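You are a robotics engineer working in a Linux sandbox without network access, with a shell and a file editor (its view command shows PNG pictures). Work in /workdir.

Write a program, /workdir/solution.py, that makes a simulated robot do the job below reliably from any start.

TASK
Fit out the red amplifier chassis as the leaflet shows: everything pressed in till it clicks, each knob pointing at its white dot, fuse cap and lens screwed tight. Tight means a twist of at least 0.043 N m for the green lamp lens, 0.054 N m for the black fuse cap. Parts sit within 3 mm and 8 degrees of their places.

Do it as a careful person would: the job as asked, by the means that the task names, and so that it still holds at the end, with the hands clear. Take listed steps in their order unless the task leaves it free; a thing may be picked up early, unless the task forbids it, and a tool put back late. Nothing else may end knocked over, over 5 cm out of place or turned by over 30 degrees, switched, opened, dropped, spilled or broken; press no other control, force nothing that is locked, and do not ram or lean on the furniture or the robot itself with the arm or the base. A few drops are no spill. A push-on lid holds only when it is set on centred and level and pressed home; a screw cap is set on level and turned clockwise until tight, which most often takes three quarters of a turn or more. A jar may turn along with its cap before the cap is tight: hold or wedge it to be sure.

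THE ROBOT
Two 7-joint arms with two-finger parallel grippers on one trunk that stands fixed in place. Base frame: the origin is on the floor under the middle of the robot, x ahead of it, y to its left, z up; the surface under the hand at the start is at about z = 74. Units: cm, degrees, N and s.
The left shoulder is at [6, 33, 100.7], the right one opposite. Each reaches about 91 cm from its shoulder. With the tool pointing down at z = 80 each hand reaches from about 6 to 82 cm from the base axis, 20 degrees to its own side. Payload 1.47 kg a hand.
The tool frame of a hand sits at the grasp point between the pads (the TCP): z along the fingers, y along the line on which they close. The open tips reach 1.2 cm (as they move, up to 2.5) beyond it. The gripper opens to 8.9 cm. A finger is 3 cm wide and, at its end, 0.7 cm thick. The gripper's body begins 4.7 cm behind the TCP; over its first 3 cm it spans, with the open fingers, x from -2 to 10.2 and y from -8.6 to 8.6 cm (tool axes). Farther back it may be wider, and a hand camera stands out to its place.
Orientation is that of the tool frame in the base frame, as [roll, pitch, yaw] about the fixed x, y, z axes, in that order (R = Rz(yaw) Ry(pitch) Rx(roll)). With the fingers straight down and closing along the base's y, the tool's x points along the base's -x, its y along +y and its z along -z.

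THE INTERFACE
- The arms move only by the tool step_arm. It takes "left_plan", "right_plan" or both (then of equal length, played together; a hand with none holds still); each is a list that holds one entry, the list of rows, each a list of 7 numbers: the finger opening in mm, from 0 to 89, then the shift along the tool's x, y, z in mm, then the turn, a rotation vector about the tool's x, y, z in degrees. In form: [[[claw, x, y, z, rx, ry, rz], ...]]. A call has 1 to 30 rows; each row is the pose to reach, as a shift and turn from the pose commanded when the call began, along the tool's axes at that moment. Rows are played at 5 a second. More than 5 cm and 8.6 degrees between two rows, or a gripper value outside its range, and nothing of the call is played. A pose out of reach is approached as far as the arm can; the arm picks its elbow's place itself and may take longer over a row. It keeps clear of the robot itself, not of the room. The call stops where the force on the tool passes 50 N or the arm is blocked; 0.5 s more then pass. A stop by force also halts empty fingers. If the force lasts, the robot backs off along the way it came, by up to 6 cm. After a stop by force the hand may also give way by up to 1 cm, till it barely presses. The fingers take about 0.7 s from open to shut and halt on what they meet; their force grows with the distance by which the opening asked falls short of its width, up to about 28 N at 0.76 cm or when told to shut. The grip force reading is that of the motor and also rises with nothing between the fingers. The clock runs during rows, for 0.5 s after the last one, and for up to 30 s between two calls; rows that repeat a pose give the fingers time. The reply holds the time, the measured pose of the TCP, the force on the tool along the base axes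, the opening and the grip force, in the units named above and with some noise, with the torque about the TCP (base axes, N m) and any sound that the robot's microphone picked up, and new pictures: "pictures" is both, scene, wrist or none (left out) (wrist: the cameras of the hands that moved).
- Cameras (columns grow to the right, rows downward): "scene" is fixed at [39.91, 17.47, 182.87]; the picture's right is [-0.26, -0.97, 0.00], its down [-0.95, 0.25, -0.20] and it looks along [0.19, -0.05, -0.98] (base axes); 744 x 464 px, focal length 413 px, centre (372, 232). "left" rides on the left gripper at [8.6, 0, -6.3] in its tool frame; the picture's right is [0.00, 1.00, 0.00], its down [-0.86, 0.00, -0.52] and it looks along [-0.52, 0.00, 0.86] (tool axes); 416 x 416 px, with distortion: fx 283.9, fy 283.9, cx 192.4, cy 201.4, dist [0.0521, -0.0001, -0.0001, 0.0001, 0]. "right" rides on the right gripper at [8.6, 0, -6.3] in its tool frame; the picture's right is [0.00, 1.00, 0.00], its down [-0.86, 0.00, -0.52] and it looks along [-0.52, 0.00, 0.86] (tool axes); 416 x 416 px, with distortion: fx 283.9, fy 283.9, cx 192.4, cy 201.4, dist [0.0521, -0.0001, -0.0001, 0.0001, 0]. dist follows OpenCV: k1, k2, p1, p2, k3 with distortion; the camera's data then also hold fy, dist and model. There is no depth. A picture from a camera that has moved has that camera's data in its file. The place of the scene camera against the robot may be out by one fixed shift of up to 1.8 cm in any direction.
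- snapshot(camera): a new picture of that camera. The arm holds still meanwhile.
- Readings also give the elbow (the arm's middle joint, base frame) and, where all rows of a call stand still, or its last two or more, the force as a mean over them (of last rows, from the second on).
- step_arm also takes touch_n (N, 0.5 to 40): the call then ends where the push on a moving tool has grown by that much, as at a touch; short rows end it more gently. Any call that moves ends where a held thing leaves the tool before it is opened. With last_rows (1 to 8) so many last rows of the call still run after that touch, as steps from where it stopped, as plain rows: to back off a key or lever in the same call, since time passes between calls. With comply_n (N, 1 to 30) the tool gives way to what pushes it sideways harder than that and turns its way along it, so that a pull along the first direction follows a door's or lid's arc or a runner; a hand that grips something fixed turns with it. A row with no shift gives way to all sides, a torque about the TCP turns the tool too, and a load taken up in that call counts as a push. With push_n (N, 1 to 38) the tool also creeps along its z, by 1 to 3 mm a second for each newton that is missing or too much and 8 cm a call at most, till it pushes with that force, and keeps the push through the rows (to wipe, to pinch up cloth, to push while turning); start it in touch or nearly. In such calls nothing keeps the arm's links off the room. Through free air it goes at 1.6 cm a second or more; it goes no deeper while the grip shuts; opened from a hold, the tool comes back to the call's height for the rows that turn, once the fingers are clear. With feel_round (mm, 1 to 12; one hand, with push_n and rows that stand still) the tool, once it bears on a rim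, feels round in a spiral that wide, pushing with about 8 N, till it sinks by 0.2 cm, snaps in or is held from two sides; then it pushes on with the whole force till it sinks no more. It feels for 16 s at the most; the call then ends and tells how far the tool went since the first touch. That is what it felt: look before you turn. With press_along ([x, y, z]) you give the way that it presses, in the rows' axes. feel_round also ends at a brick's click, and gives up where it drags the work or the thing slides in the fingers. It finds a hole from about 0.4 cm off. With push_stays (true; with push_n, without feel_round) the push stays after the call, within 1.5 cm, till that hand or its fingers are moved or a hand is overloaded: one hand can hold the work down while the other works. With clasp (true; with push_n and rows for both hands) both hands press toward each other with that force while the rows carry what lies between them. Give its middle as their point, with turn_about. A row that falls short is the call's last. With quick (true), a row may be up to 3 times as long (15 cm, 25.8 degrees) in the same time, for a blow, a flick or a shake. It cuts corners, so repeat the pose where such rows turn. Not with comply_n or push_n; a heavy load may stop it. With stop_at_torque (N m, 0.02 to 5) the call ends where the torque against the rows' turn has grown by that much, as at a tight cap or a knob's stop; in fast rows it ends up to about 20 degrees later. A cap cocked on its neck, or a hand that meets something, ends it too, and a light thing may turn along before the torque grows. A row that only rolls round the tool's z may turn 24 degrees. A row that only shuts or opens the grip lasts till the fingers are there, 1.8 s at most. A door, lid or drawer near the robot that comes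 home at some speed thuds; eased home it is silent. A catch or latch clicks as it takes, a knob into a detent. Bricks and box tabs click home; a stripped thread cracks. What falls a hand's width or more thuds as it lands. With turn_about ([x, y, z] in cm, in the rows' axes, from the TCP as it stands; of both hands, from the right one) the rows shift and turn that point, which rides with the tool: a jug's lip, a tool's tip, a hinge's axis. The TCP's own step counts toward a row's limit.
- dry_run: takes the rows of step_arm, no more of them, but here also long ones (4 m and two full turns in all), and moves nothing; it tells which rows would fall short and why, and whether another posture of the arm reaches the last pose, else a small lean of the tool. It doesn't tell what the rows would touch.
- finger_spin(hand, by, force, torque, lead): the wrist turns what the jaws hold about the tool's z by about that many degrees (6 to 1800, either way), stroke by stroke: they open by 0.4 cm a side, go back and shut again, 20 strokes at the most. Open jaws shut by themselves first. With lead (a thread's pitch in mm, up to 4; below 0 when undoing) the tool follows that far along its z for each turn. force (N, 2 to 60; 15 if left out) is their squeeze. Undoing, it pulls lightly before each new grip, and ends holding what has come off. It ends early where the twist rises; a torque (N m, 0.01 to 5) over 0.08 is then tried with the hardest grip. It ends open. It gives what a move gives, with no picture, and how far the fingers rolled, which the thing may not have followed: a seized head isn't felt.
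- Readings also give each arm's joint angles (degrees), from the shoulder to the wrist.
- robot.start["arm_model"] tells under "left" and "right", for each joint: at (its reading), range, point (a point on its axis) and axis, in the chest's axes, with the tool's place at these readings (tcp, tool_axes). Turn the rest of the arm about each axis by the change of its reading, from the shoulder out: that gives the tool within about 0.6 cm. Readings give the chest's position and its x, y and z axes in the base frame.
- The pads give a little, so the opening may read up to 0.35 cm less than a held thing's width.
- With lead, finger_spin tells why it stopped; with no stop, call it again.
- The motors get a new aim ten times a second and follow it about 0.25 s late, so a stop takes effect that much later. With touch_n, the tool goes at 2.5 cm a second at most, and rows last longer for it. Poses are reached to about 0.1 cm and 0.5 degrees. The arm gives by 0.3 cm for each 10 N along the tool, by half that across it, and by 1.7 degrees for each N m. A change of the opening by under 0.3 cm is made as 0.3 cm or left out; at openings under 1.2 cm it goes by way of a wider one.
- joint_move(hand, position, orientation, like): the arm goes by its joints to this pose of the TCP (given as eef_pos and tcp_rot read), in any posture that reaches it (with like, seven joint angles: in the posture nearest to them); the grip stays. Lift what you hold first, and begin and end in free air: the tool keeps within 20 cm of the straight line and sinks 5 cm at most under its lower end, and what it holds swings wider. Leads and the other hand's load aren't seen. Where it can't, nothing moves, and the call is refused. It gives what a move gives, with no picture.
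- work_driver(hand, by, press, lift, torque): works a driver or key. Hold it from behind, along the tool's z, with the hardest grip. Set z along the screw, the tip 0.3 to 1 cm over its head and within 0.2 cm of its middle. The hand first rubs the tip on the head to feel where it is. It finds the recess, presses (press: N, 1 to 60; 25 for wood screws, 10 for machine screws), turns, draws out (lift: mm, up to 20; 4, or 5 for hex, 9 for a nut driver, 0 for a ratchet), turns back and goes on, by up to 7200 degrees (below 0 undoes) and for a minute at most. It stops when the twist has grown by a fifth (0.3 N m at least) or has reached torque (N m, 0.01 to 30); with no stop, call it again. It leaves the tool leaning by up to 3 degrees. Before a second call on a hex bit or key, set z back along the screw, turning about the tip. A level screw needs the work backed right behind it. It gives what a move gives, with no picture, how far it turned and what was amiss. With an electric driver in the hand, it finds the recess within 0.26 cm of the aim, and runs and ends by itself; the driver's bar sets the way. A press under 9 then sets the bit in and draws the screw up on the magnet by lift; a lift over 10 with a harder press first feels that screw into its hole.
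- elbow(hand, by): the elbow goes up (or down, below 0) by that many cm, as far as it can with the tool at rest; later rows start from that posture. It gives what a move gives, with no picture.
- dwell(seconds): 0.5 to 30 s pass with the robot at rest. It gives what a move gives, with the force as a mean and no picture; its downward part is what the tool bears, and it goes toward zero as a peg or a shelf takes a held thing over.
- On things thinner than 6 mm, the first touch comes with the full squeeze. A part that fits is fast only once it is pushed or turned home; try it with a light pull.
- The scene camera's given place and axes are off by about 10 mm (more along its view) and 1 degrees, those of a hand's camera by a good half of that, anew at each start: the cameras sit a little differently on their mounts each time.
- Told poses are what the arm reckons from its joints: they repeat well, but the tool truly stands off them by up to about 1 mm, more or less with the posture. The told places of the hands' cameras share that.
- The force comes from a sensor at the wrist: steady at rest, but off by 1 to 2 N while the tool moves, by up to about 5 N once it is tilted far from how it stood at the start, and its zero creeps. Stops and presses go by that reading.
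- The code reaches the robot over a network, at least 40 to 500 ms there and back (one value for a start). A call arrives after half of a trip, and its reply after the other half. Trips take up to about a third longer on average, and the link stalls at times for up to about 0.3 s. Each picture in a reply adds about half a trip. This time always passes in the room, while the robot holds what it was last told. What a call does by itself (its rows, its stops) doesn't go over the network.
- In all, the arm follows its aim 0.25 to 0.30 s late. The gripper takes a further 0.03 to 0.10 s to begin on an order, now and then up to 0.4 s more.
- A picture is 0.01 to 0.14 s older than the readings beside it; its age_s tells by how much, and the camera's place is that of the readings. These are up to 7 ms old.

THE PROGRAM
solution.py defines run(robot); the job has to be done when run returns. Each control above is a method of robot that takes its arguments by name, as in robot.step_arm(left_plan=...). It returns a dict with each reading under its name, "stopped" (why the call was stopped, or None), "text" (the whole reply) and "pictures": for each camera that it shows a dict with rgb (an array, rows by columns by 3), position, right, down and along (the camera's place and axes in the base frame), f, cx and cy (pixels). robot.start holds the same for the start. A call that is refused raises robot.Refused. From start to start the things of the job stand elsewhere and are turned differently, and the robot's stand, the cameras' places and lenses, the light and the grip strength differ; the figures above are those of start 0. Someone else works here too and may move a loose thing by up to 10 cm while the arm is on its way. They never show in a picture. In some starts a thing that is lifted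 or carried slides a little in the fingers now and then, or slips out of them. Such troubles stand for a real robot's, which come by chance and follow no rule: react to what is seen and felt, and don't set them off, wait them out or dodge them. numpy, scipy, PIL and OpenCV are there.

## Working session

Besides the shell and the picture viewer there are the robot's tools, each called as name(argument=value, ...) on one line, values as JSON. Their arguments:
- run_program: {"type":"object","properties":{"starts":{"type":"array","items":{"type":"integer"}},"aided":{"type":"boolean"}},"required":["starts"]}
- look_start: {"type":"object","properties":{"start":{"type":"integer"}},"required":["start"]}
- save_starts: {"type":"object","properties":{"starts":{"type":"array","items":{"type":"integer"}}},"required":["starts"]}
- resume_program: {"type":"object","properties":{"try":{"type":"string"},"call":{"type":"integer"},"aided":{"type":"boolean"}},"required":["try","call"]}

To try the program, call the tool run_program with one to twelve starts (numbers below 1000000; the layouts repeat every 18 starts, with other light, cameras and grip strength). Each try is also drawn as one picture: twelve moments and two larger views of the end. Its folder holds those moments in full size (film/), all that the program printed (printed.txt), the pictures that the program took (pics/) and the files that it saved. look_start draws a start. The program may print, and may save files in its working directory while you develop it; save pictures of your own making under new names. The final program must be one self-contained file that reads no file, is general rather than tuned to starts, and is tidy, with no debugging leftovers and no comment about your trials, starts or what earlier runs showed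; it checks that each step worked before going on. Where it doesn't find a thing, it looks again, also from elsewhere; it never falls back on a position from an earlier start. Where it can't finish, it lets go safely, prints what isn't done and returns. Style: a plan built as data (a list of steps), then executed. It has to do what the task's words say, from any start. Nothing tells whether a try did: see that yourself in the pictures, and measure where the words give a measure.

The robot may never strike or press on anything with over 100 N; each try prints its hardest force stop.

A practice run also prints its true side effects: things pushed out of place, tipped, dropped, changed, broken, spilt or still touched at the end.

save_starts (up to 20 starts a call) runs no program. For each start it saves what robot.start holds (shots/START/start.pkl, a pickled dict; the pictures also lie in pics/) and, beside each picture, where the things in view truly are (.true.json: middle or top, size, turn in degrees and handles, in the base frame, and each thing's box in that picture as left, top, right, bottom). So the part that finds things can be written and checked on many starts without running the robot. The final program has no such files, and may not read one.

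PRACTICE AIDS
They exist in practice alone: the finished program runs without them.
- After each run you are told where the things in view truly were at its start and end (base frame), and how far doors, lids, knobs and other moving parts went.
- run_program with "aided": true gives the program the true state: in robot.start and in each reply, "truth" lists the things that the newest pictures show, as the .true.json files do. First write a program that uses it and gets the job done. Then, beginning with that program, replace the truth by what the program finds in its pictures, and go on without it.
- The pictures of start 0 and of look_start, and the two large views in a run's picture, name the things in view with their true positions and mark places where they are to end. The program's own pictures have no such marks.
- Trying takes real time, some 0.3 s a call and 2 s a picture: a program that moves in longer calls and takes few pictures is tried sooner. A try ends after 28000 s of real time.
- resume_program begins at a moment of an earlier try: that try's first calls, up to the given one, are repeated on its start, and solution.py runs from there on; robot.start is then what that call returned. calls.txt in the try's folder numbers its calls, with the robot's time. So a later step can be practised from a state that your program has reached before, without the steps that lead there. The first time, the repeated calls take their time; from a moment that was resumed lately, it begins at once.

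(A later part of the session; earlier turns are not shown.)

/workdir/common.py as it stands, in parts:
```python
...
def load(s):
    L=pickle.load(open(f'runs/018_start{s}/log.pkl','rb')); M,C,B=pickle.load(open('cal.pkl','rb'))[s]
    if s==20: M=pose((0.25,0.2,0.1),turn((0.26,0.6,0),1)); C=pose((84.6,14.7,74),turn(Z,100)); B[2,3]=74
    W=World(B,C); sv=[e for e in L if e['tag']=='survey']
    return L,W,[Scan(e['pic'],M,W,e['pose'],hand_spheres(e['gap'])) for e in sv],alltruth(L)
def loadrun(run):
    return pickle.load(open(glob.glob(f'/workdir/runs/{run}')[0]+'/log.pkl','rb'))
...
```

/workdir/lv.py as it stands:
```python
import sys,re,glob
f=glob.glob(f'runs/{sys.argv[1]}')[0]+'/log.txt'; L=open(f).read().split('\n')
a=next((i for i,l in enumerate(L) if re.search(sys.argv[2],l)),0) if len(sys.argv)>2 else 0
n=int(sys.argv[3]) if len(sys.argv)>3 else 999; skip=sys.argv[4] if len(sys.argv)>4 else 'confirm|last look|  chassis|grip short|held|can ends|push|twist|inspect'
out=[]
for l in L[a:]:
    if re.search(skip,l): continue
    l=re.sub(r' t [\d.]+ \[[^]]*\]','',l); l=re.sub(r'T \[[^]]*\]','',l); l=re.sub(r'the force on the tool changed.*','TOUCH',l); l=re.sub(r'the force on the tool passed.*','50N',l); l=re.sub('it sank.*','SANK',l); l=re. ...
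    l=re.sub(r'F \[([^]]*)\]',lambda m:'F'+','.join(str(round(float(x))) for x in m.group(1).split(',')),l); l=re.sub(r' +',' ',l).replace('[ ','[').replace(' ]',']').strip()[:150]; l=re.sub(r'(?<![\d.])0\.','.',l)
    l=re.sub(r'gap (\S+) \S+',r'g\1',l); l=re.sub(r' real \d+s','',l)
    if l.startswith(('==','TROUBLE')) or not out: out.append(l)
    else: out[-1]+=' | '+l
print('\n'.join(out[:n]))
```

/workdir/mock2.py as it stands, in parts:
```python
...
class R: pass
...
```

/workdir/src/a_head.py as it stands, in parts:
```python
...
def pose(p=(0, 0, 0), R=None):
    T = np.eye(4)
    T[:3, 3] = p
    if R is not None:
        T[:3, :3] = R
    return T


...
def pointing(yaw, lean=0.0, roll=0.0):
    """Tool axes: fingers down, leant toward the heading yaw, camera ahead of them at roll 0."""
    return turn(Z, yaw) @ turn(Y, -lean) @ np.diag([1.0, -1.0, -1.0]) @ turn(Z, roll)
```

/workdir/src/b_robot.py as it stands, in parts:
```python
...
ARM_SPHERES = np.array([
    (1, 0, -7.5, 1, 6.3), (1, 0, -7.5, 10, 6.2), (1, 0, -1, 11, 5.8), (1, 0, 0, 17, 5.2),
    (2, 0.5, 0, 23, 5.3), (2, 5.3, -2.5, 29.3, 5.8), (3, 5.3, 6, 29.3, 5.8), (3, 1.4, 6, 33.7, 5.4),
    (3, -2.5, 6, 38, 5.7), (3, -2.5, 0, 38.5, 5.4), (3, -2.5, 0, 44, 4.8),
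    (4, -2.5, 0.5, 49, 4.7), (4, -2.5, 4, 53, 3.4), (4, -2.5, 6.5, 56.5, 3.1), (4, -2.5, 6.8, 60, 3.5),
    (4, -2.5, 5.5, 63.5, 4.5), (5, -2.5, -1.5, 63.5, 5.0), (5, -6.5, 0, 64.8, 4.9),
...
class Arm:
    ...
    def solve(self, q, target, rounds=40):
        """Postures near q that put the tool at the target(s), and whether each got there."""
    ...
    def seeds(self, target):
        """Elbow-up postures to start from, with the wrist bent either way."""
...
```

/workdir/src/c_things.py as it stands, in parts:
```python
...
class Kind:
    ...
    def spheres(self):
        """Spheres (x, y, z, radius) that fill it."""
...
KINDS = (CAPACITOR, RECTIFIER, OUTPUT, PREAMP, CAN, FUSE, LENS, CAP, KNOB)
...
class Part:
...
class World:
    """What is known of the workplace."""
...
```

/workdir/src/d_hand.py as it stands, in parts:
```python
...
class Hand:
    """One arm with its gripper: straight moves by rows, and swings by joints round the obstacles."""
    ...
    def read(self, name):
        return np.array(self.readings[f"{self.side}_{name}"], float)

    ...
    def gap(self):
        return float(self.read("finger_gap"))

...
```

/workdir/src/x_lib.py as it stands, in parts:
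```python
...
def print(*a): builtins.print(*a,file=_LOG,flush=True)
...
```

run_program(starts=[11,12,13,14,15,17,2,16], aided=true)

```text
start 11: the program ran to its end; ended at 2261 s after 1544 calls; force stops 0; side effects: none; picture: runs/026_start11/film.png
truly, at the start (base frame, cm): red amplifier chassis middle [74.1, 7.9, 79.5], turned -101.0 degrees; white cartridge fuse middle [52.5, -8.0, 75.6], turned -90.0 degrees; small preamp valve middle [52.5, 33.5, 77.7], turned -90.0 degrees; silver shielding can middle [45.4, 30.3, 75.3], turned 44.0 degrees; small preamp valve middle [52.5, 28.3, 77.7], turned -90.0 degrees; silver shielding can middle [48.2, 44.4, 75.3], turned -146.0 degrees; small preamp valve middle [42.7, 44.9, 75.0], turned -133.0 degrees; silver shielding can middle [66.5, 43.6, 75.3], turned 9.0 degrees; black-based output valve middle [52.5, 17.0, 78.8], turned -90.0 degrees; black-based output valve middle [52.5, 10.4, 78.8], turned -90.0 degrees; tan-based rectifier valve middle [52.5, 3.8, 79.7], turned -90.0 degrees; blue filter capacitor middle [52.5, -2.8, 78.1], turned -90.0 degrees; cream pointer knob middle [44.3, 21.8, 75.0], turned -28.0 degrees; cream pointer knob middle [45.0, 15.1, 75.0], turned -107.0 degrees; cream pointer knob middle [46.1, 10.9, 75.0], turned -85.0 degrees; cream pointer knob middle [46.3, 4.0, 75.0], turned 115.0 degrees
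truly, at the end (base frame, cm): red amplifier chassis middle [74.1, 7.9, 79.5], turned -101.0 degrees; small preamp valve middle [76.7, 19.4, 82.8], turned -102.0 degrees; silver shielding can middle [77.9, 25.5, 83.1], turned 174.0 degrees; small preamp valve middle [77.9, 25.5, 82.8], turned -90.0 degrees; silver shielding can middle [75.6, 13.3, 83.1], turned -122.0 degrees; small preamp valve middle [75.6, 13.3, 82.9], turned 153.0 degrees; silver shielding can middle [76.7, 19.4, 83.1], turned -172.0 degrees; black-based output valve middle [72.8, -1.5, 84.3], turned -99.0 degrees; black-based output valve middle [74.2, 5.8, 84.3], turned -86.0 degrees; tan-based rectifier valve middle [71.3, -9.4, 85.2], turned -90.0 degrees; blue filter capacitor middle [83.8, 22.9, 83.7], turned -106.0 degrees; cream pointer knob middle [67.3, 5.2, 81.1], turned -100.0 degrees; cream pointer knob middle [71.4, 27.2, 81.1], turned -100.0 degrees; cream pointer knob middle [70.4, 21.7, 81.1], turned -101.0 degrees; cream pointer knob middle [68.3, 10.7, 81.1], turned -101.0 degrees; cream pointer knob middle [69.4, 16.2, 81.1], turned -101.0 degrees

start 12: the program ran to its end; ended at 2640 s after 1423 calls; force stops 0; side effects: pressed on wallx- with the arm or base; picture: runs/026_start12/film.png
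truly, at the start (base frame, cm): red amplifier chassis middle [74.6, 5.3, 79.5], turned -105.0 degrees; white cartridge fuse middle [52.5, -8.0, 75.6], turned -90.0 degrees; small preamp valve middle [63.3, 33.4, 75.0], turned 146.0 degrees; silver shielding can middle [42.3, 45.8, 75.3], turned -42.0 degrees; small preamp valve middle [52.5, 28.3, 77.7], turned -90.0 degrees; silver shielding can middle [43.2, 24.7, 75.3], turned -141.0 degrees; small preamp valve middle [68.5, 31.7, 75.0], turned -72.0 degrees; silver shielding can middle [47.9, 45.7, 75.3], turned 54.0 degrees; black-based output valve middle [52.5, 17.0, 78.8], turned -90.0 degrees; black-based output valve middle [52.5, 10.4, 78.8], turned -90.0 degrees; tan-based rectifier valve middle [41.5, 31.2, 75.8], turned -86.0 degrees; blue filter capacitor middle [49.2, -14.8, 75.7], turned -160.0 degrees; cream pointer knob middle [48.0, 20.8, 75.0], turned 147.0 degrees; cream pointer knob middle [45.1, 15.5, 75.0], turned -107.0 degrees; cream pointer knob middle [45.5, 11.4, 75.0], turned -82.0 degrees; cream pointer knob middle [46.0, 5.8, 75.0], turned -64.0 degrees
truly, at the end (base frame, cm): red amplifier chassis middle [74.6, 5.3, 79.5], turned -105.0 degrees; silver shielding can middle [76.5, 10.6, 83.1], turned 88.0 degrees; silver shielding can middle [78.1, 16.6, 83.1], turned 168.0 degrees; silver shielding can middle [79.7, 22.6, 83.1], turned 171.0 degrees; black-based output valve middle [72.6, -4.0, 84.3], turned -101.0 degrees; black-based output valve middle [74.5, 3.3, 84.3], turned -88.0 degrees; tan-based rectifier valve middle [70.6, -11.7, 85.2], turned 160.0 degrees; blue filter capacitor middle [85.4, 19.5, 83.6], turned 126.0 degrees; cream pointer knob middle [71.9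, 19.4, 81.1], turned -105.0 degrees; cream pointer knob middle [70.5, 14.0, 81.1], turned -105.0 degrees; cream pointer knob middle [67.6, 3.2, 81.1], turned -105.0 degrees; cream pointer knob middle [73.4, 24.8, 81.1], turned -105.0 degrees; cream pointer knob middle [69.1, 8.6, 81.1], turned -105.0 degrees; green lamp lens middle [65.6, -3.6, 81.0], turned 60.0 degrees; black fuse cap middle [63.9, -9.9, 82.2], turned -92.0 degrees

start 13: the program ran to its end; ended at 2438 s after 1419 calls; force stops 0; side effects: none; picture: runs/026_start13/film.png
truly, at the start (base frame, cm): red amplifier chassis middle [74.0, 23.7, 79.5], turned -92.0 degrees; white cartridge fuse middle [52.5, 2.0, 75.6], turned -90.0 degrees; small preamp valve middle [47.3, 39.0, 75.0], turned 124.0 degrees; silver shielding can middle [46.6, 43.4, 75.3], turned -165.0 degrees; small preamp valve middle [48.6, 26.3, 75.0], turned 92.0 degrees; silver shielding can middle [66.9, 52.2, 75.3], turned -8.0 degrees; small preamp valve middle [41.2, 34.0, 75.0], turned 107.0 degrees; silver shielding can middle [42.1, 56.7, 75.3], turned 44.0 degrees; black-based output valve middle [51.3, 53.1, 75.5], turned 120.0 degrees; black-based output valve middle [52.5, 20.4, 78.8], turned -90.0 degrees; tan-based rectifier valve middle [54.4, -6.0, 75.8], turned -123.0 degrees; blue filter capacitor middle [44.5, -8.8, 75.7], turned -93.0 degrees; cream pointer knob middle [58.6, 37.5, 75.0], turned -21.0 degrees; cream pointer knob middle [44.6, 26.6, 75.0], turned 180.0 degrees; cream pointer knob middle [46.6, 16.7, 75.0], turned -84.0 degrees; cream pointer knob middle [42.2, 20.2, 75.0], turned 93.0 degrees
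truly, at the end (base frame, cm): red amplifier chassis middle [74.1, 23.7, 79.5], turned -92.0 degrees; silver shielding can middle [74.9, 35.4, 83.1], turned 170.0 degrees; small preamp valve middle [74.8, 29.2, 83.0], turned -139.0 degrees; silver shielding can middle [75.1, 41.6, 83.1], turned -155.0 degrees; silver shielding can middle [74.7, 29.2, 83.1], turned -168.0 degrees; black-based output valve middle [74.5, 21.6, 84.3], turned 155.0 degrees; black-based output valve middle [74.3, 14.1, 84.3], turned -90.0 degrees; tan-based rectifier valve middle [74.1, 6.1, 85.2], turned 143.0 degrees; blue filter capacitor middle [81.3, 40.0, 83.7], turned -171.0 degrees; cream pointer knob middle [68.4, 42.3, 81.1], turned -92.0 degrees; cream pointer knob middle [68.3, 36.7, 81.1], turned -92.0 degrees; cream pointer knob middle [68.1, 31.1, 81.1], turned -92.0 degrees; cream pointer knob middle [67.8, 19.9, 81.1], turned -92.0 degrees; cream pointer knob middle [68.0, 25.5, 81.1], turned -92.0 degrees; green lamp lens middle [67.3, 12.8, 81.0], turned 19.0 degrees; black fuse cap middle [67.2, 6.3, 82.2], turned -68.0 degrees

start 14: the program ran to its end; ended at 1263 s after 782 calls; force stops 0; side effects: pressed on wallx- with the arm or base; picture: runs/026_start14/film.png
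truly, at the start (base frame, cm): red amplifier chassis middle [71.9, 16.7, 79.5], turned -89.0 degrees; white cartridge fuse middle [52.5, -8.0, 75.6], turned -90.0 degrees; small preamp valve middle [41.7, 26.2, 75.0], turned 58.0 degrees; silver shielding can middle [55.8, 40.6, 75.3], turned -81.0 degrees; small preamp valve middle [40.8, 33.2, 75.0], turned -149.0 degrees; silver shielding can middle [48.7, 36.0, 75.3], turned -111.0 degrees; small preamp valve middle [41.4, 44.6, 75.0], turned 116.0 degrees; silver shielding can middle [42.1, 38.9, 75.3], turned 146.0 degrees; black-based output valve middle [52.5, 17.0, 78.8], turned -90.0 degrees; black-based output valve middle [52.5, 10.4, 78.8], turned -90.0 degrees; tan-based rectifier valve middle [52.5, 3.8, 79.7], turned -90.0 degrees; blue filter capacitor middle [65.6, -14.6, 75.7], turned -155.0 degrees; cream pointer knob middle [43.8, 20.7, 75.0], turned -59.0 degrees; cream pointer knob middle [43.8, 15.0, 75.0], turned -98.0 degrees; cream pointer knob middle [44.7, 10.9, 75.0], turned -83.0 degrees; cream pointer knob middle [45.4, 4.9, 75.0], turned 175.0 degrees
truly, at the end (base frame, cm): red amplifier chassis middle [71.9, 16.7, 79.5], turned -89.0 degrees; small preamp valve middle [41.7, 26.2, 75.0], turned 58.0 degrees; silver shielding can middle [55.8, 40.6, 75.3], turned -81.0 degrees; small preamp valve middle [72.2, 34.7, 82.9], turned -162.0 degrees; silver shielding can middle [48.7, 36.0, 75.3], turned -111.0 degrees; small preamp valve middle [41.4, 44.6, 75.0], turned 116.0 degrees; silver shielding can middle [42.1, 38.9, 75.3], turned 146.0 degrees; black-based output valve middle [72.6, 7.2, 84.3], turned -94.0 degrees; black-based output valve middle [72.5, 14.7, 84.3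], turned -80.0 degrees; tan-based rectifier valve middle [72.7, -0.8, 85.2], turned -85.0 degrees; blue filter capacitor middle [78.6, 33.3, 83.7], turned -164.0 degrees; cream pointer knob middle [43.8, 20.7, 75.0], turned -59.0 degrees; cream pointer knob middle [43.8, 15.0, 75.0], turned -98.0 degrees; cream pointer knob middle [44.7, 10.9, 75.0], turned -83.0 degrees; cream pointer knob middle [45.4, 4.9, 75.0], turned 175.0 degrees; cream pointer knob middle [45.4, -7.9, 75.0], turned -7.0 degrees
Stopped: the arm was stopped on its way. Not done: preamp valve 2, preamp valve 3, shielding can 1, shielding can 2, shielding can 3, fuse, lamp lens, fuse cap, knob 1, knob 2, knob 3, knob 4, knob 5.

start 15: the program ran to its end; ended at 2697 s after 1656 calls; force stops 0; side effects: none; picture: runs/026_start15/film.png
truly, at the start (base frame, cm): red amplifier chassis middle [74.9, 20.9, 79.5], turned -91.0 degrees; white cartridge fuse middle [57.5, -3.0, 75.6], turned -90.0 degrees; small preamp valve middle [47.1, 50.8, 75.0], turned 103.0 degrees; silver shielding can middle [53.9, 41.2, 75.3], turned -124.0 degrees; small preamp valve middle [47.0, 38.9, 75.0], turned -92.0 degrees; silver shielding can middle [58.2, 48.9, 75.3], turned -80.0 degrees; small preamp valve middle [52.9, 50.2, 75.0], turned 72.0 degrees; silver shielding can middle [49.4, 31.0, 77.1], turned -71.0 degrees; black-based output valve middle [57.5, 22.0, 78.8], turned -90.0 degrees; black-based output valve middle [57.5, 15.4, 78.8], turned -90.0 degrees; tan-based rectifier valve middle [57.5, 8.8, 79.7], turned -90.0 degrees; blue filter capacitor middle [68.9, -10.0, 75.7], turned 45.0 degrees; cream pointer knob middle [49.3, 25.6, 75.0], turned 101.0 degrees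; cream pointer knob middle [51.5, 15.9, 75.0], turned -102.0 degrees; cream pointer knob middle [46.5, 18.3, 75.0], turned -25.0 degrees; cream pointer knob middle [48.8, 11.3, 75.0], turned -67.0 degrees
truly, at the end (base frame, cm): red amplifier chassis middle [74.9, 20.9, 79.5], turned -91.0 degrees; silver shielding can middle [75.5, 26.5, 83.1], turned -170.0 degrees; silver shielding can middle [75.6, 32.7, 83.1], turned -147.0 degrees; small preamp valve middle [75.5, 26.5, 82.9], turned 154.0 degrees; silver shielding can middle [75.7, 38.9, 83.1], turned -66.0 degrees; black-based output valve middle [75.3, 11.4, 84.3], turned -94.0 degrees; black-based output valve middle [75.4, 18.9, 84.3], turned -83.0 degrees; tan-based rectifier valve middle [75.1, 3.4, 85.2], turned -89.0 degrees; blue filter capacitor middle [82.0, 37.3, 83.6], turned 168.0 degrees; cream pointer knob middle [68.8, 22.7, 81.1], turned -91.0 degrees; cream pointer knob middle [69.0, 33.9, 81.1], turned -91.0 degrees; cream pointer knob middle [68.7, 17.1, 81.1], turned -91.0 degrees; cream pointer knob middle [69.1, 39.5, 81.1], turned -91.0 degrees; cream pointer knob middle [68.9, 28.3, 81.1], turned -91.0 degrees; green lamp lens middle [68.3, 10.0, 81.0], turned -47.0 degrees; black fuse cap middle [68.2, 3.5, 82.2], turned 145.0 degrees

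start 17: the program ran to its end; ended at 2962 s after 1574 calls; force stops 0; side effects: none; picture: runs/026_start17/film.png
truly, at the start (base frame, cm): red amplifier chassis middle [76.1, 11.4, 79.5], turned -96.0 degrees; white cartridge fuse middle [57.5, -8.0, 75.6], turned -90.0 degrees; small preamp valve middle [48.4, 32.0, 75.0], turned -169.0 degrees; silver shielding can middle [59.5, 39.6, 75.3], turned 3.0 degrees; small preamp valve middle [57.5, 28.3, 77.7], turned -90.0 degrees; silver shielding can middle [70.9, 45.2, 75.4], turned 40.0 degrees; small preamp valve middle [65.3, 44.7, 75.0], turned -53.0 degrees; silver shielding can middle [50.8, 40.7, 75.3], turned 116.0 degrees; black-based output valve middle [57.5, 17.0, 78.8], turned -90.0 degrees; black-based output valve middle [57.5, 10.4, 78.8], turned -90.0 degrees; tan-based rectifier valve middle [57.4, -19.3, 75.8], turned -129.0 degrees; blue filter capacitor middle [57.5, -2.8, 78.1], turned -90.0 degrees; cream pointer knob middle [50.6, 23.4, 75.0], turned 171.0 degrees; cream pointer knob middle [50.9, 17.5, 75.0], turned 101.0 degrees; cream pointer knob middle [50.3, 11.1, 75.0], turned -9.0 degrees; cream pointer knob middle [51.4, 6.2, 75.0], turned -51.0 degrees
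truly, at the end (base frame, cm): red amplifier chassis middle [76.1, 11.4, 79.5], turned -96.0 degrees; small preamp valve middle [77.9, 23.0, 82.9], turned 170.0 degrees; silver shielding can middle [77.9, 23.1, 83.1], turned 175.0 degrees; silver shielding can middle [77.2, 16.9, 83.1], turned -122.0 degrees; small preamp valve middle [77.2, 16.9, 82.9], turned -148.0 degrees; silver shielding can middle [78.5, 29.2, 83.1], turned 178.0 degrees; black-based output valve middle [75.5, 1.9, 84.3], turned -98.0 degrees; black-based output valve middle [76.4, 9.3, 84.3], turned -85.0 degrees; tan-based rectifier valve middle [74.7, -6.1, 85.2], turned 135.0 degrees; blue filter capacitor middle [84.6, 27.0, 83.6], turned -60.0 degrees; cream pointer knob middle [72.0, 30.4, 81.1], turned -96.0 degrees; cream pointer knob middle [69.5, 8.2, 81.1], turned -96.0 degrees; cream pointer knob middle [71.4, 24.9, 81.1], turned -96.0 degrees; cream pointer knob middle [70.8, 19.3, 81.1], turned -96.0 degrees; cream pointer knob middle [70.2, 13.7, 81.1], turned -96.0 degrees; green lamp lens middle [68.5, 1.1, 81.0], turned -63.0 degrees

start 2: the program ran to its end; ended at 2601 s after 1549 calls; force stops 0; side effects: none; picture: runs/026_start2/film.png
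truly, at the start (base frame, cm): red amplifier chassis middle [84.6, 14.7, 79.5], turned 100.0 degrees; white cartridge fuse middle [62.5, -8.0, 75.6], turned -90.0 degrees; small preamp valve middle [66.2, 35.1, 75.0], turned -19.0 degrees; silver shielding can middle [55.4, 42.9, 75.3], turned -63.0 degrees; small preamp valve middle [55.8, 12.8, 75.0], turned -55.0 degrees; silver shielding can middle [53.9, 33.3, 75.3], turned -143.0 degrees; small preamp valve middle [63.8, 39.8, 75.0], turned -116.0 degrees; silver shielding can middle [55.8, 26.7, 77.1], turned -90.0 degrees; black-based output valve middle [62.5, 17.0, 78.8], turned -90.0 degrees; black-based output valve middle [67.0, 12.1, 75.6], turned -96.0 degrees; tan-based rectifier valve middle [62.5, 3.8, 79.7], turned -90.0 degrees; blue filter capacitor middle [71.9, -14.6, 75.7], turned 156.0 degrees; cream pointer knob middle [54.2, 20.4, 75.0], turned 2.0 degrees; cream pointer knob middle [54.1, 15.9, 75.0], turned -92.0 degrees; cream pointer knob middle [51.9, 10.4, 75.0], turned 173.0 degrees; cream pointer knob middle [55.9, 5.0, 75.0], turned -64.0 degrees
truly, at the end (base frame, cm): red amplifier chassis middle [84.6, 14.7, 79.5], turned 100.0 degrees; small preamp valve middle [66.2, 35.1, 75.0], turned -19.0 degrees; silver shielding can middle [55.4, 42.9, 75.3], turned -63.0 degrees; small preamp valve middle [55.8, 12.8, 75.0], turned -55.0 degrees; silver shielding can middle [53.9, 33.3, 75.3], turned -143.0 degrees; small preamp valve middle [62.5, 28.2, 77.7], turned 160.0 degrees; silver shielding can middle [55.6, 26.6, 77.1], turned -92.0 degrees; black-based output valve middle [62.5, 17.0, 78.8], turned -90.0 degrees; black-based output valve middle [54.9, -12.0, 75.6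], turned -145.0 degrees; tan-based rectifier valve middle [62.5, 3.8, 79.7], turned -90.0 degrees; blue filter capacitor middle [71.9, -14.6, 75.7], turned 156.0 degrees; cream pointer knob middle [54.2, 20.4, 75.0], turned 2.0 degrees; cream pointer knob middle [54.1, 15.9, 75.0], turned -92.0 degrees; cream pointer knob middle [51.9, 10.4, 75.0], turned 173.0 degrees; cream pointer knob middle [55.9, 5.0, 75.0], turned -64.0 degrees; cream pointer knob middle [53.9, -4.6, 75.0], turned 179.0 degrees
Stopped: no good grasp is to be had. Not done: filter capacitor, rectifier valve, output valve 1, output valve 2, preamp valve 1, preamp valve 2, preamp valve 3, shielding can 1, shielding can 2, shielding can 3, fuse, lamp lens, fuse cap, knob 1, knob 2, knob 3, knob 4, knob 5.

start 16: the program ran to its end; ended at 160 s after 93 calls; force stops 0; side effects: none; picture: runs/026_start16/film.png
truly, at the start (base frame, cm): red amplifier chassis middle [82.6, 21.8, 79.5], turned 92.0 degrees; white cartridge fuse middle [57.5, 2.0, 75.6], turned -90.0 degrees; small preamp valve middle [53.9, 44.9, 75.0], turned 79.0 degrees; silver shielding can middle [47.5, 46.1, 75.3], turned -125.0 degrees; small preamp valve middle [54.1, 40.3, 76.8], turned -59.0 degrees; silver shielding can middle [66.9, 43.7, 75.3], turned -73.0 degrees; small preamp valve middle [48.1, 35.8, 75.0], turned 144.0 degrees; silver shielding can middle [54.0, 53.4, 75.3], turned 173.0 degrees; black-based output valve middle [61.7, 13.1, 75.5], turned 165.0 degrees; black-based output valve middle [57.5, 20.4, 78.8], turned -90.0 degrees; tan-based rectifier valve middle [65.6, -1.7, 75.8], turned 175.0 degrees; blue filter capacitor middle [52.8, -3.8, 75.7], turned 165.0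 degrees; cream pointer knob middle [51.0, 30.6, 75.0], turned -69.0 degrees; cream pointer knob middle [48.9, 26.1, 75.0], turned -112.0 degrees; cream pointer knob middle [49.2, 21.5, 75.0], turned -82.0 degrees; cream pointer knob middle [53.0, 16.1, 75.0], turned 156.0 degrees
truly, at the end (base frame, cm): red amplifier chassis middle [82.6, 21.8, 79.5], turned 92.0 degrees; small preamp valve middle [53.9, 44.9, 75.0], turned 79.0 degrees; silver shielding can middle [47.5, 46.1, 75.3], turned -125.0 degrees; small preamp valve middle [54.1, 40.3, 76.8], turned -59.0 degrees; silver shielding can middle [66.9, 43.7, 75.3], turned -73.0 degrees; small preamp valve middle [48.1, 35.8, 75.0], turned 144.0 degrees; black-based output valve middle [61.7, 13.1, 75.5], turned 165.0 degrees; black-based output valve middle [57.5, 20.4, 78.8], turned -90.0 degrees; tan-based rectifier valve middle [65.6, -1.7, 75.8], turned 175.0 degrees; blue filter capacitor middle [52.8, -3.8, 75.7], turned 165.0 degrees; cream pointer knob middle [51.0, 30.6, 75.0], turned -69.0 degrees; cream pointer knob middle [48.9, 26.1, 75.0], turned -112.0 degrees; cream pointer knob middle [49.2, 21.5, 75.0], turned -82.0 degrees; cream pointer knob middle [53.0, 16.1, 75.0], turned 156.0 degrees; cream pointer knob middle [50.5, 10.2, 75.0], turned -120.0 degrees; green lamp lens middle [47.3, 4.0, 74.8], turned 168.0 degrees
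Stopped: no free way for the arm. Not done: filter capacitor, rectifier valve, output valve 1, output valve 2, preamp valve 1, preamp valve 2, preamp valve 3, shielding can 1, shielding can 2, shielding can 3, fuse, lamp lens, fuse cap, knob 1, knob 2, knob 3, knob 4, knob 5.
```

```bash
cd /workdir; for s in 11 12 13 14 15 17 16; do echo "-- $s"; python3 lv.py 026_start$s "needs" 99 | grep "TROUBLE" | cut -c1-200; done; echo; python3 lv.py 026_start2 "needs" 8 | cut -c1-150; python3 lv.py 026_start16 "overview" 3 | cut -c1-400; python3 lv.py 026_start14 "== preamp" 4 | cut -c1-200
```

```text
-- 11
TROUBLE the arm was stopped on its way | then F0,1,0 g3.12 the arm was blocked (forearm on something outside) | #67 | found 12 weakest [('lamp lens', 1.02, '#82 err '), ('shielding can', .89, '#82 err
TROUBLE the shielding can is not where it was | then F0,1,-1 g3.68 | #102 | found 10 weakest [('fuse cap', 1.02, '#117 err '), ('lamp lens', 1.0, '#117 err ')]
TROUBLE the fuse cap is not between the pads | then F0,0,1 g.96 | #153 | found 6 weakest [('knob', 1.05, '#168 err [.07 -.08 .05]'), ('fuse cap', 1.05, '#168 err ')]
-- 12
TROUBLE the arm was stopped on its way | then F-1,1,2 g3.69 the arm was blocked (forearm on something outside) | #82
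TROUBLE the arm was stopped on its way | then F-1,1,2 g8.88 the arm was blocked; the commanded pose is now the | #83
TROUBLE the arm was stopped on its way | then F-1,2,3 g8.88 the arm was blocked (forearm on something outside) | #84 | found 10 weakest [('lamp lens', 1.0, '#99 err '), ('shielding can', .94, '#99 err
-- 13
TROUBLE the arm was stopped on its way | #105 | found 8 weakest [('lamp lens', 1.0, '#120 err '), ('fuse', .83, '#120 err [.1 -.09 .11]')]
-- 14
TROUBLE the arm was stopped on its way | then F0,1,0 g3.08 the arm was blocked (forearm on something outside) | #64 | found 13 weakest [('knob', .89, '#79 err [.25 -.03 .24]'), ('knob', .86, '#79 err 
TROUBLE the arm was stopped on its way | then F0,1,0 g8.88 the arm was blocked (forearm on something outside) | #85 | found 13 weakest [('shielding can', .89, '#100 err [.14 .02 .29]'), ('knob', .84, 
TROUBLE the arm was stopped on its way | then F-1,0,0 g8.88 the arm was blocked (forearm on something outside) | #106 | found 13 weakest [('knob', .88, '#121 err [.25 .04 .24]'), ('knob', .82, '#121 e
TROUBLE the arm was stopped on its way | then F0,1,0 g8.88 the arm was blocked (forearm on something outside) | #128 | 
-- 15
TROUBLE the preamp valve is not where it was | then F1,0,0 g3.08 | #78 | found 12 weakest [('lamp lens', .94, '#93 err '), ('knob', .92, '#93 err [-.08 -.01 .08]')]
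TROUBLE the arm was stopped on its way | #156 | found 4 weakest [('knob', 1.03, '#171 err [-.16 -.03 .08]'), ('knob', .95, '#171 err [-.11 -.03 .08]')]
-- 17
TROUBLE the shielding can 1 does not click home | then F4,0,8 g2.65 | #82 | touch [.02 -.02 -.07] F1,-1,1 g2.65 TOUCH | found 11 weakest [('shielding can', .98, '#98 err [-.03 -.08 .11]'), ('shielding
-- 16

needs [-.15 -.15 -.15 -.15 2.6 -.15 -.15 .6 -.15 -.15 2.6 5.6 2.6 14.6 11.6 8.6 5.6 3.6]
== output valve [67.11 12.17 75.56] l 72wt-8 -> bench [58.35 -14.35 75.68] | touch [.02 -.05 .] F0,0,1 g2.88 TOUCH
== preamp valve [63.85 39.96 75.04] l 45 -> rack [62.61 28.34 74.89] | touch [.04 .03 .48] F0,1,0 g2.04 TOUCH
== preamp valve [62.55 28.34 77.74] s 0 -> rack [62.6 33.54 74.89] | touch [.04 .02 -.01] F0,0,0 g2.04 TOUCH
== preamp valve [62.64 33.6 77.74] s 0 -> rack [62.61 28.34 74.89] | touch [.02 .01 .01] F0,0,0 g2.04 TOUCH
== preamp valve [62.65 28.42 77.74] s 0 -> rack [62.6 33.54 74.89] | touch [.03 -.03 .01] F0,0,0 g2.04 TOUCH
== preamp valve [62.64 33.54 77.74] s 0 -> rack [62.61 28.34 74.89] | touch [.03 .05 -.01] F0,0,0 g2.04 TOUCH
== preamp valve [62.63 28.42 77.74] s 0 -> rack [62.6 33.54 74.89] | touch [.03 -. -.01] F0,0,0 g2.04 TOUCH
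overview .77 .66 | mount [-.07 .09 .09] [.22 .06 .04] chassis [82.7 21.75 74.05] 92.41 err [.1 -.05] .4 | bench [57.46 1.93 74.05] .0 | found 18 weakest [('knob', .99, '#24 err [.02 -.08 .05]'), ('knob', .98, '#24 err [-.05 -.07 .05]')] | 
== preamp valve [40.96 33.11 75.24] l 64 -> seat [72.25 34.64 80.19] | touch [-.02 -.08 .61] F0,2,1 g1.96 TOUCH | heard snap | RESULT preamp valve 1 #62 err [.05 -.06 .14] tilt 2 yaw -73
TROUBLE the arm was stopped on its way | then F0,1,0 g3.08 the arm was blocked (forearm on something outside) | #64 | found 13 weakest [('knob', .89, '#79 err [.25 -.03 .24]'), ('knob', .86, '#79 err 
TROUBLE the arm was stopped on its way | then F0,1,0 g8.88 the arm was blocked (forearm on something outside) | #85 | found 13 weakest [('shielding can', .89, '#100 err [.14 .02 .29]'), ('knob', .84, 
TROUBLE the arm was stopped on its way | then F-1,0,0 g8.88 the arm was blocked (forearm on something outside) | #106 | found 13 weakest [('knob', .88, '#121 err [.25 .04 .24]'), ('knob', .82, '#121 e
```

View /workdir/runs/026_start14/film.png

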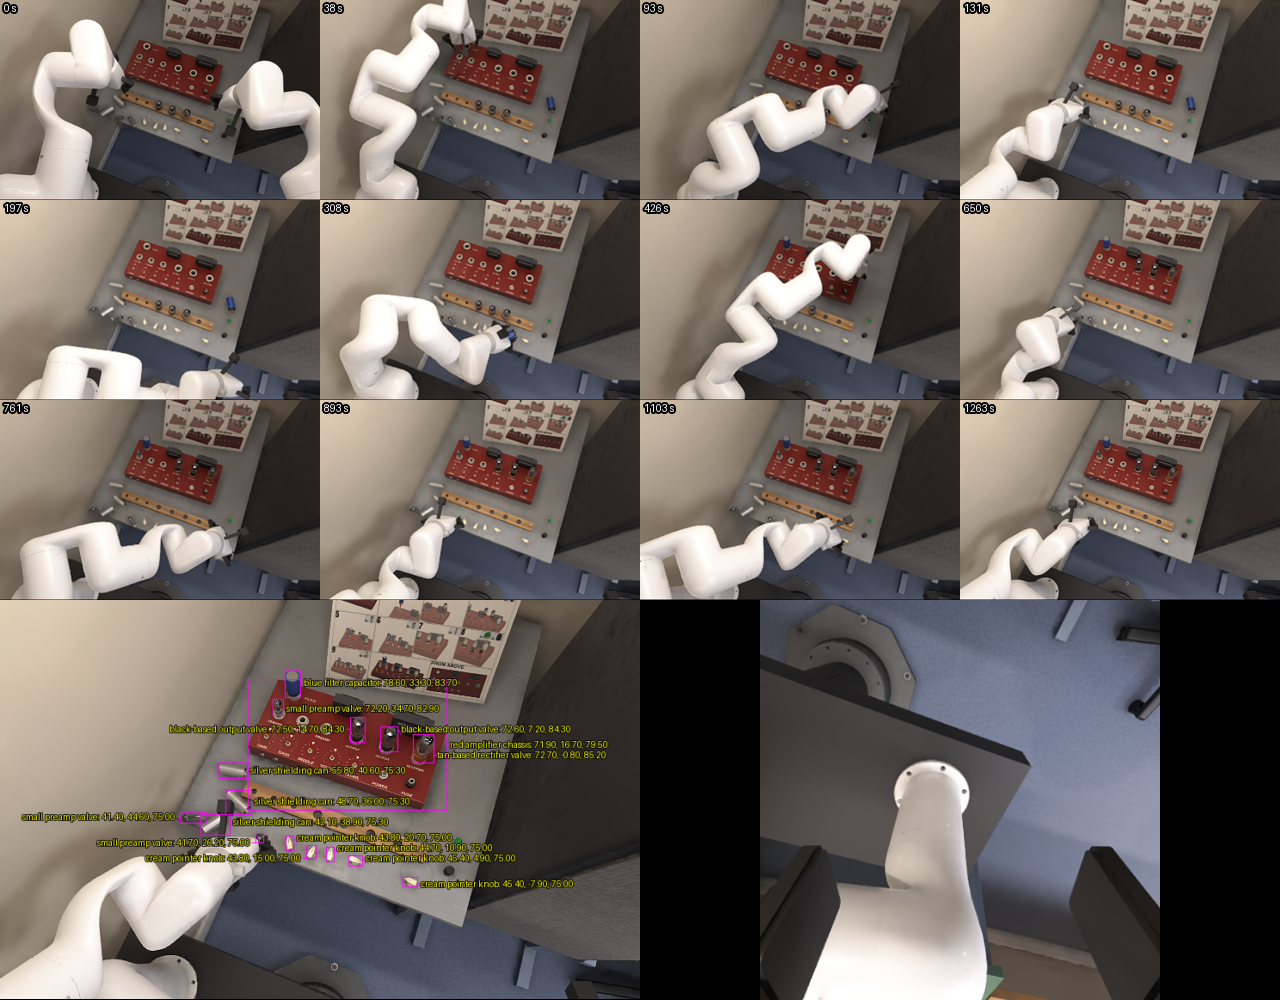

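```bash
cd /workdir && cat > w1.py <<'E'
from mock2 import *
exec(open('src/h_eyes.py').read())
def mk(run,i,s):
    e=loadrun(run)[i]; r=R(); r.start=pickle.load(open(f'shots/{s}/start.pkl','rb')); rd=dict(r.start)
    h,o=Hand(r,'left',rd),Hand(r,'right',rd); h.other,o.other=o,h
    T=pose((22,-30,108),pointing(20)); q,ok=o.arm.solve(o.arm.seeds(T),T,60); rd['right_joint angles']=q[ok][np.argmin(np.abs(q[ok]-o.joints).sum(1))]
    W=World(*e['world'][:2]); W.parts=[Part(KINDS[k],f,ft) for k,f,ft in e['world'][2]]; return h,W,e,rd
if __name__=='__main__':
  for run,i in (('026_start14',64),('026_start14',85),('026_start14',128),('026_start12',82),('026_start12',84),('026_start11',67)):
    h,W,e,rd=mk(run,i,0); T=e['pose']; S=np.r_[h.arm.seeds(T),np.random.default_rng(0).uniform(h.arm.low,h.arm.high,(300,7))]
    q,ok=h.arm.solve(S,T,80); q=q[ok]; c=h.arm.spheres(q)[0]; gap=W.bench[1,3]+57.1-(c[...,1]+ARM_SPHERES[:,4]); 
    print(run,i,T[:3,3],T[:3,2],T[:3,0],'wall',(W.bench[1,3]+57.1).round(1),'best gap',gap.min(1).max().round(1),'sphere',gap[np.argmax(gap.min(1))].argmin(),q[np.argmax(gap.min(1))].round(0))
E
python3 w1.py; grep -B6 -m1 "TROUBLE" runs/026_start14/log.txt | cut -c1-120; t=$(grep -A1 -m1 TROUBLE runs/026_start14/log.txt | grep -o "t [0-9]*" | cut -c3-); grep -B9 -m1 " $t\." runs/026_start14/calls.txt | tr '\n' ';'; grep -h "then.*blocked" runs/026_start1[24]/log.txt | head -3 | cut -c1-220
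```

```text
026_start14 64 [37.87 25.18 88.77] [ 0.54  0.   -0.84] [0.79 0.34 0.51] wall 49.1 best gap 16.3 sphere 0 [-38. -93.  74. 171.  91.  67. -12.]
026_start14 85 [37.84 27.53 87.89] [ 0.52  0.08 -0.85] [0.79 0.34 0.51] wall 49.1 best gap 16.5 sphere 2 [-32. -67.  69. 172.  78.  40.  -9.]
026_start14 128 [37.84 27.41 87.73] [ 0.51  0.07 -0.86] [0.8  0.34 0.5 ] wall 49.1 best gap 16.3 sphere 2 [-31. -64.  68. 172.  77.  38. -10.]
026_start12 82 [39.83 23.35 88.44] [ 0.54 -0.04 -0.84] [0.8  0.32 0.5 ] wall 49.1 best gap 16.5 sphere 2 [-33. -61.  69. 167.  84.  38. -16.]
026_start12 84 [42.39 23.32 90.7 ] [ 0.56 -0.02 -0.83] [0.79 0.3  0.53] wall 49.1 best gap 15.8 sphere 2 [-33. -50.  64. 163.  75.  28. -14.]
026_start11 67 [38.14 40.67 91.87] [ 0.46  0.32 -0.83] [0.8  0.25 0.55] wall 49.0 best gap 10.3 sphere 19 [ -38.  -24.   37.  146.  169.  -25. -151.]
  push [-0.01 -0.08  0.34] t 693.9 [70.04, 34.51, 83.86] F [-3.8, 2.4, 12.6] T [-0.17, -0.17, -0.35] gap 1.96 24.3 
    heard  snap
  push [-0.01 -0.1  -0.02] t 695.3 [70.03, 34.5, 83.5] F [-3.0, 1.5, 11.9] T [-0.19, -0.25, -0.37] gap 1.96 24.0 
  inspect #62 0.41 [0.15 0.  ]
  RESULT preamp valve 1 #62 err [ 0.05 -0.06  0.14] tilt 2 yaw -73 real 564s
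  chassis (array([0.01, 0.01]), np.float64(0.06)) err [ 0.09 -0.07] 0.1
TROUBLE the arm was stopped on its way
409 709.4 s snapshot;410 711.5 s joint_move;411 713.2 s dwell;412 713.7 s snapshot;413 716.5 s joint_move;414 718.6 s joint_move;415 720.7 s joint_move;416 722.7 s step_arm;417 725.5 s step_arm;418 728.2 s step_arm;  then t 952.5 [39.82, 23.36, 88.42] F [-1.0, 1.1, 2.4] T [-0.12, 0.07, -0.1] gap 3.69 0.1 the arm was blocked (forearm on something outside)
  then t 961.4 [40.93, 23.41, 89.25] F [-0.9, 0.9, 2.5] T [-0.11, 0.1, -0.1] gap 8.88 0.1 the arm was blocked; the commanded pose is now the
  then t 971.1 [42.39, 23.31, 90.71] F [-1.2, 1.5, 2.7] T [-0.18, 0.08, -0.15] gap 8.88 0.0 the arm was blocked (forearm on something outside)
```

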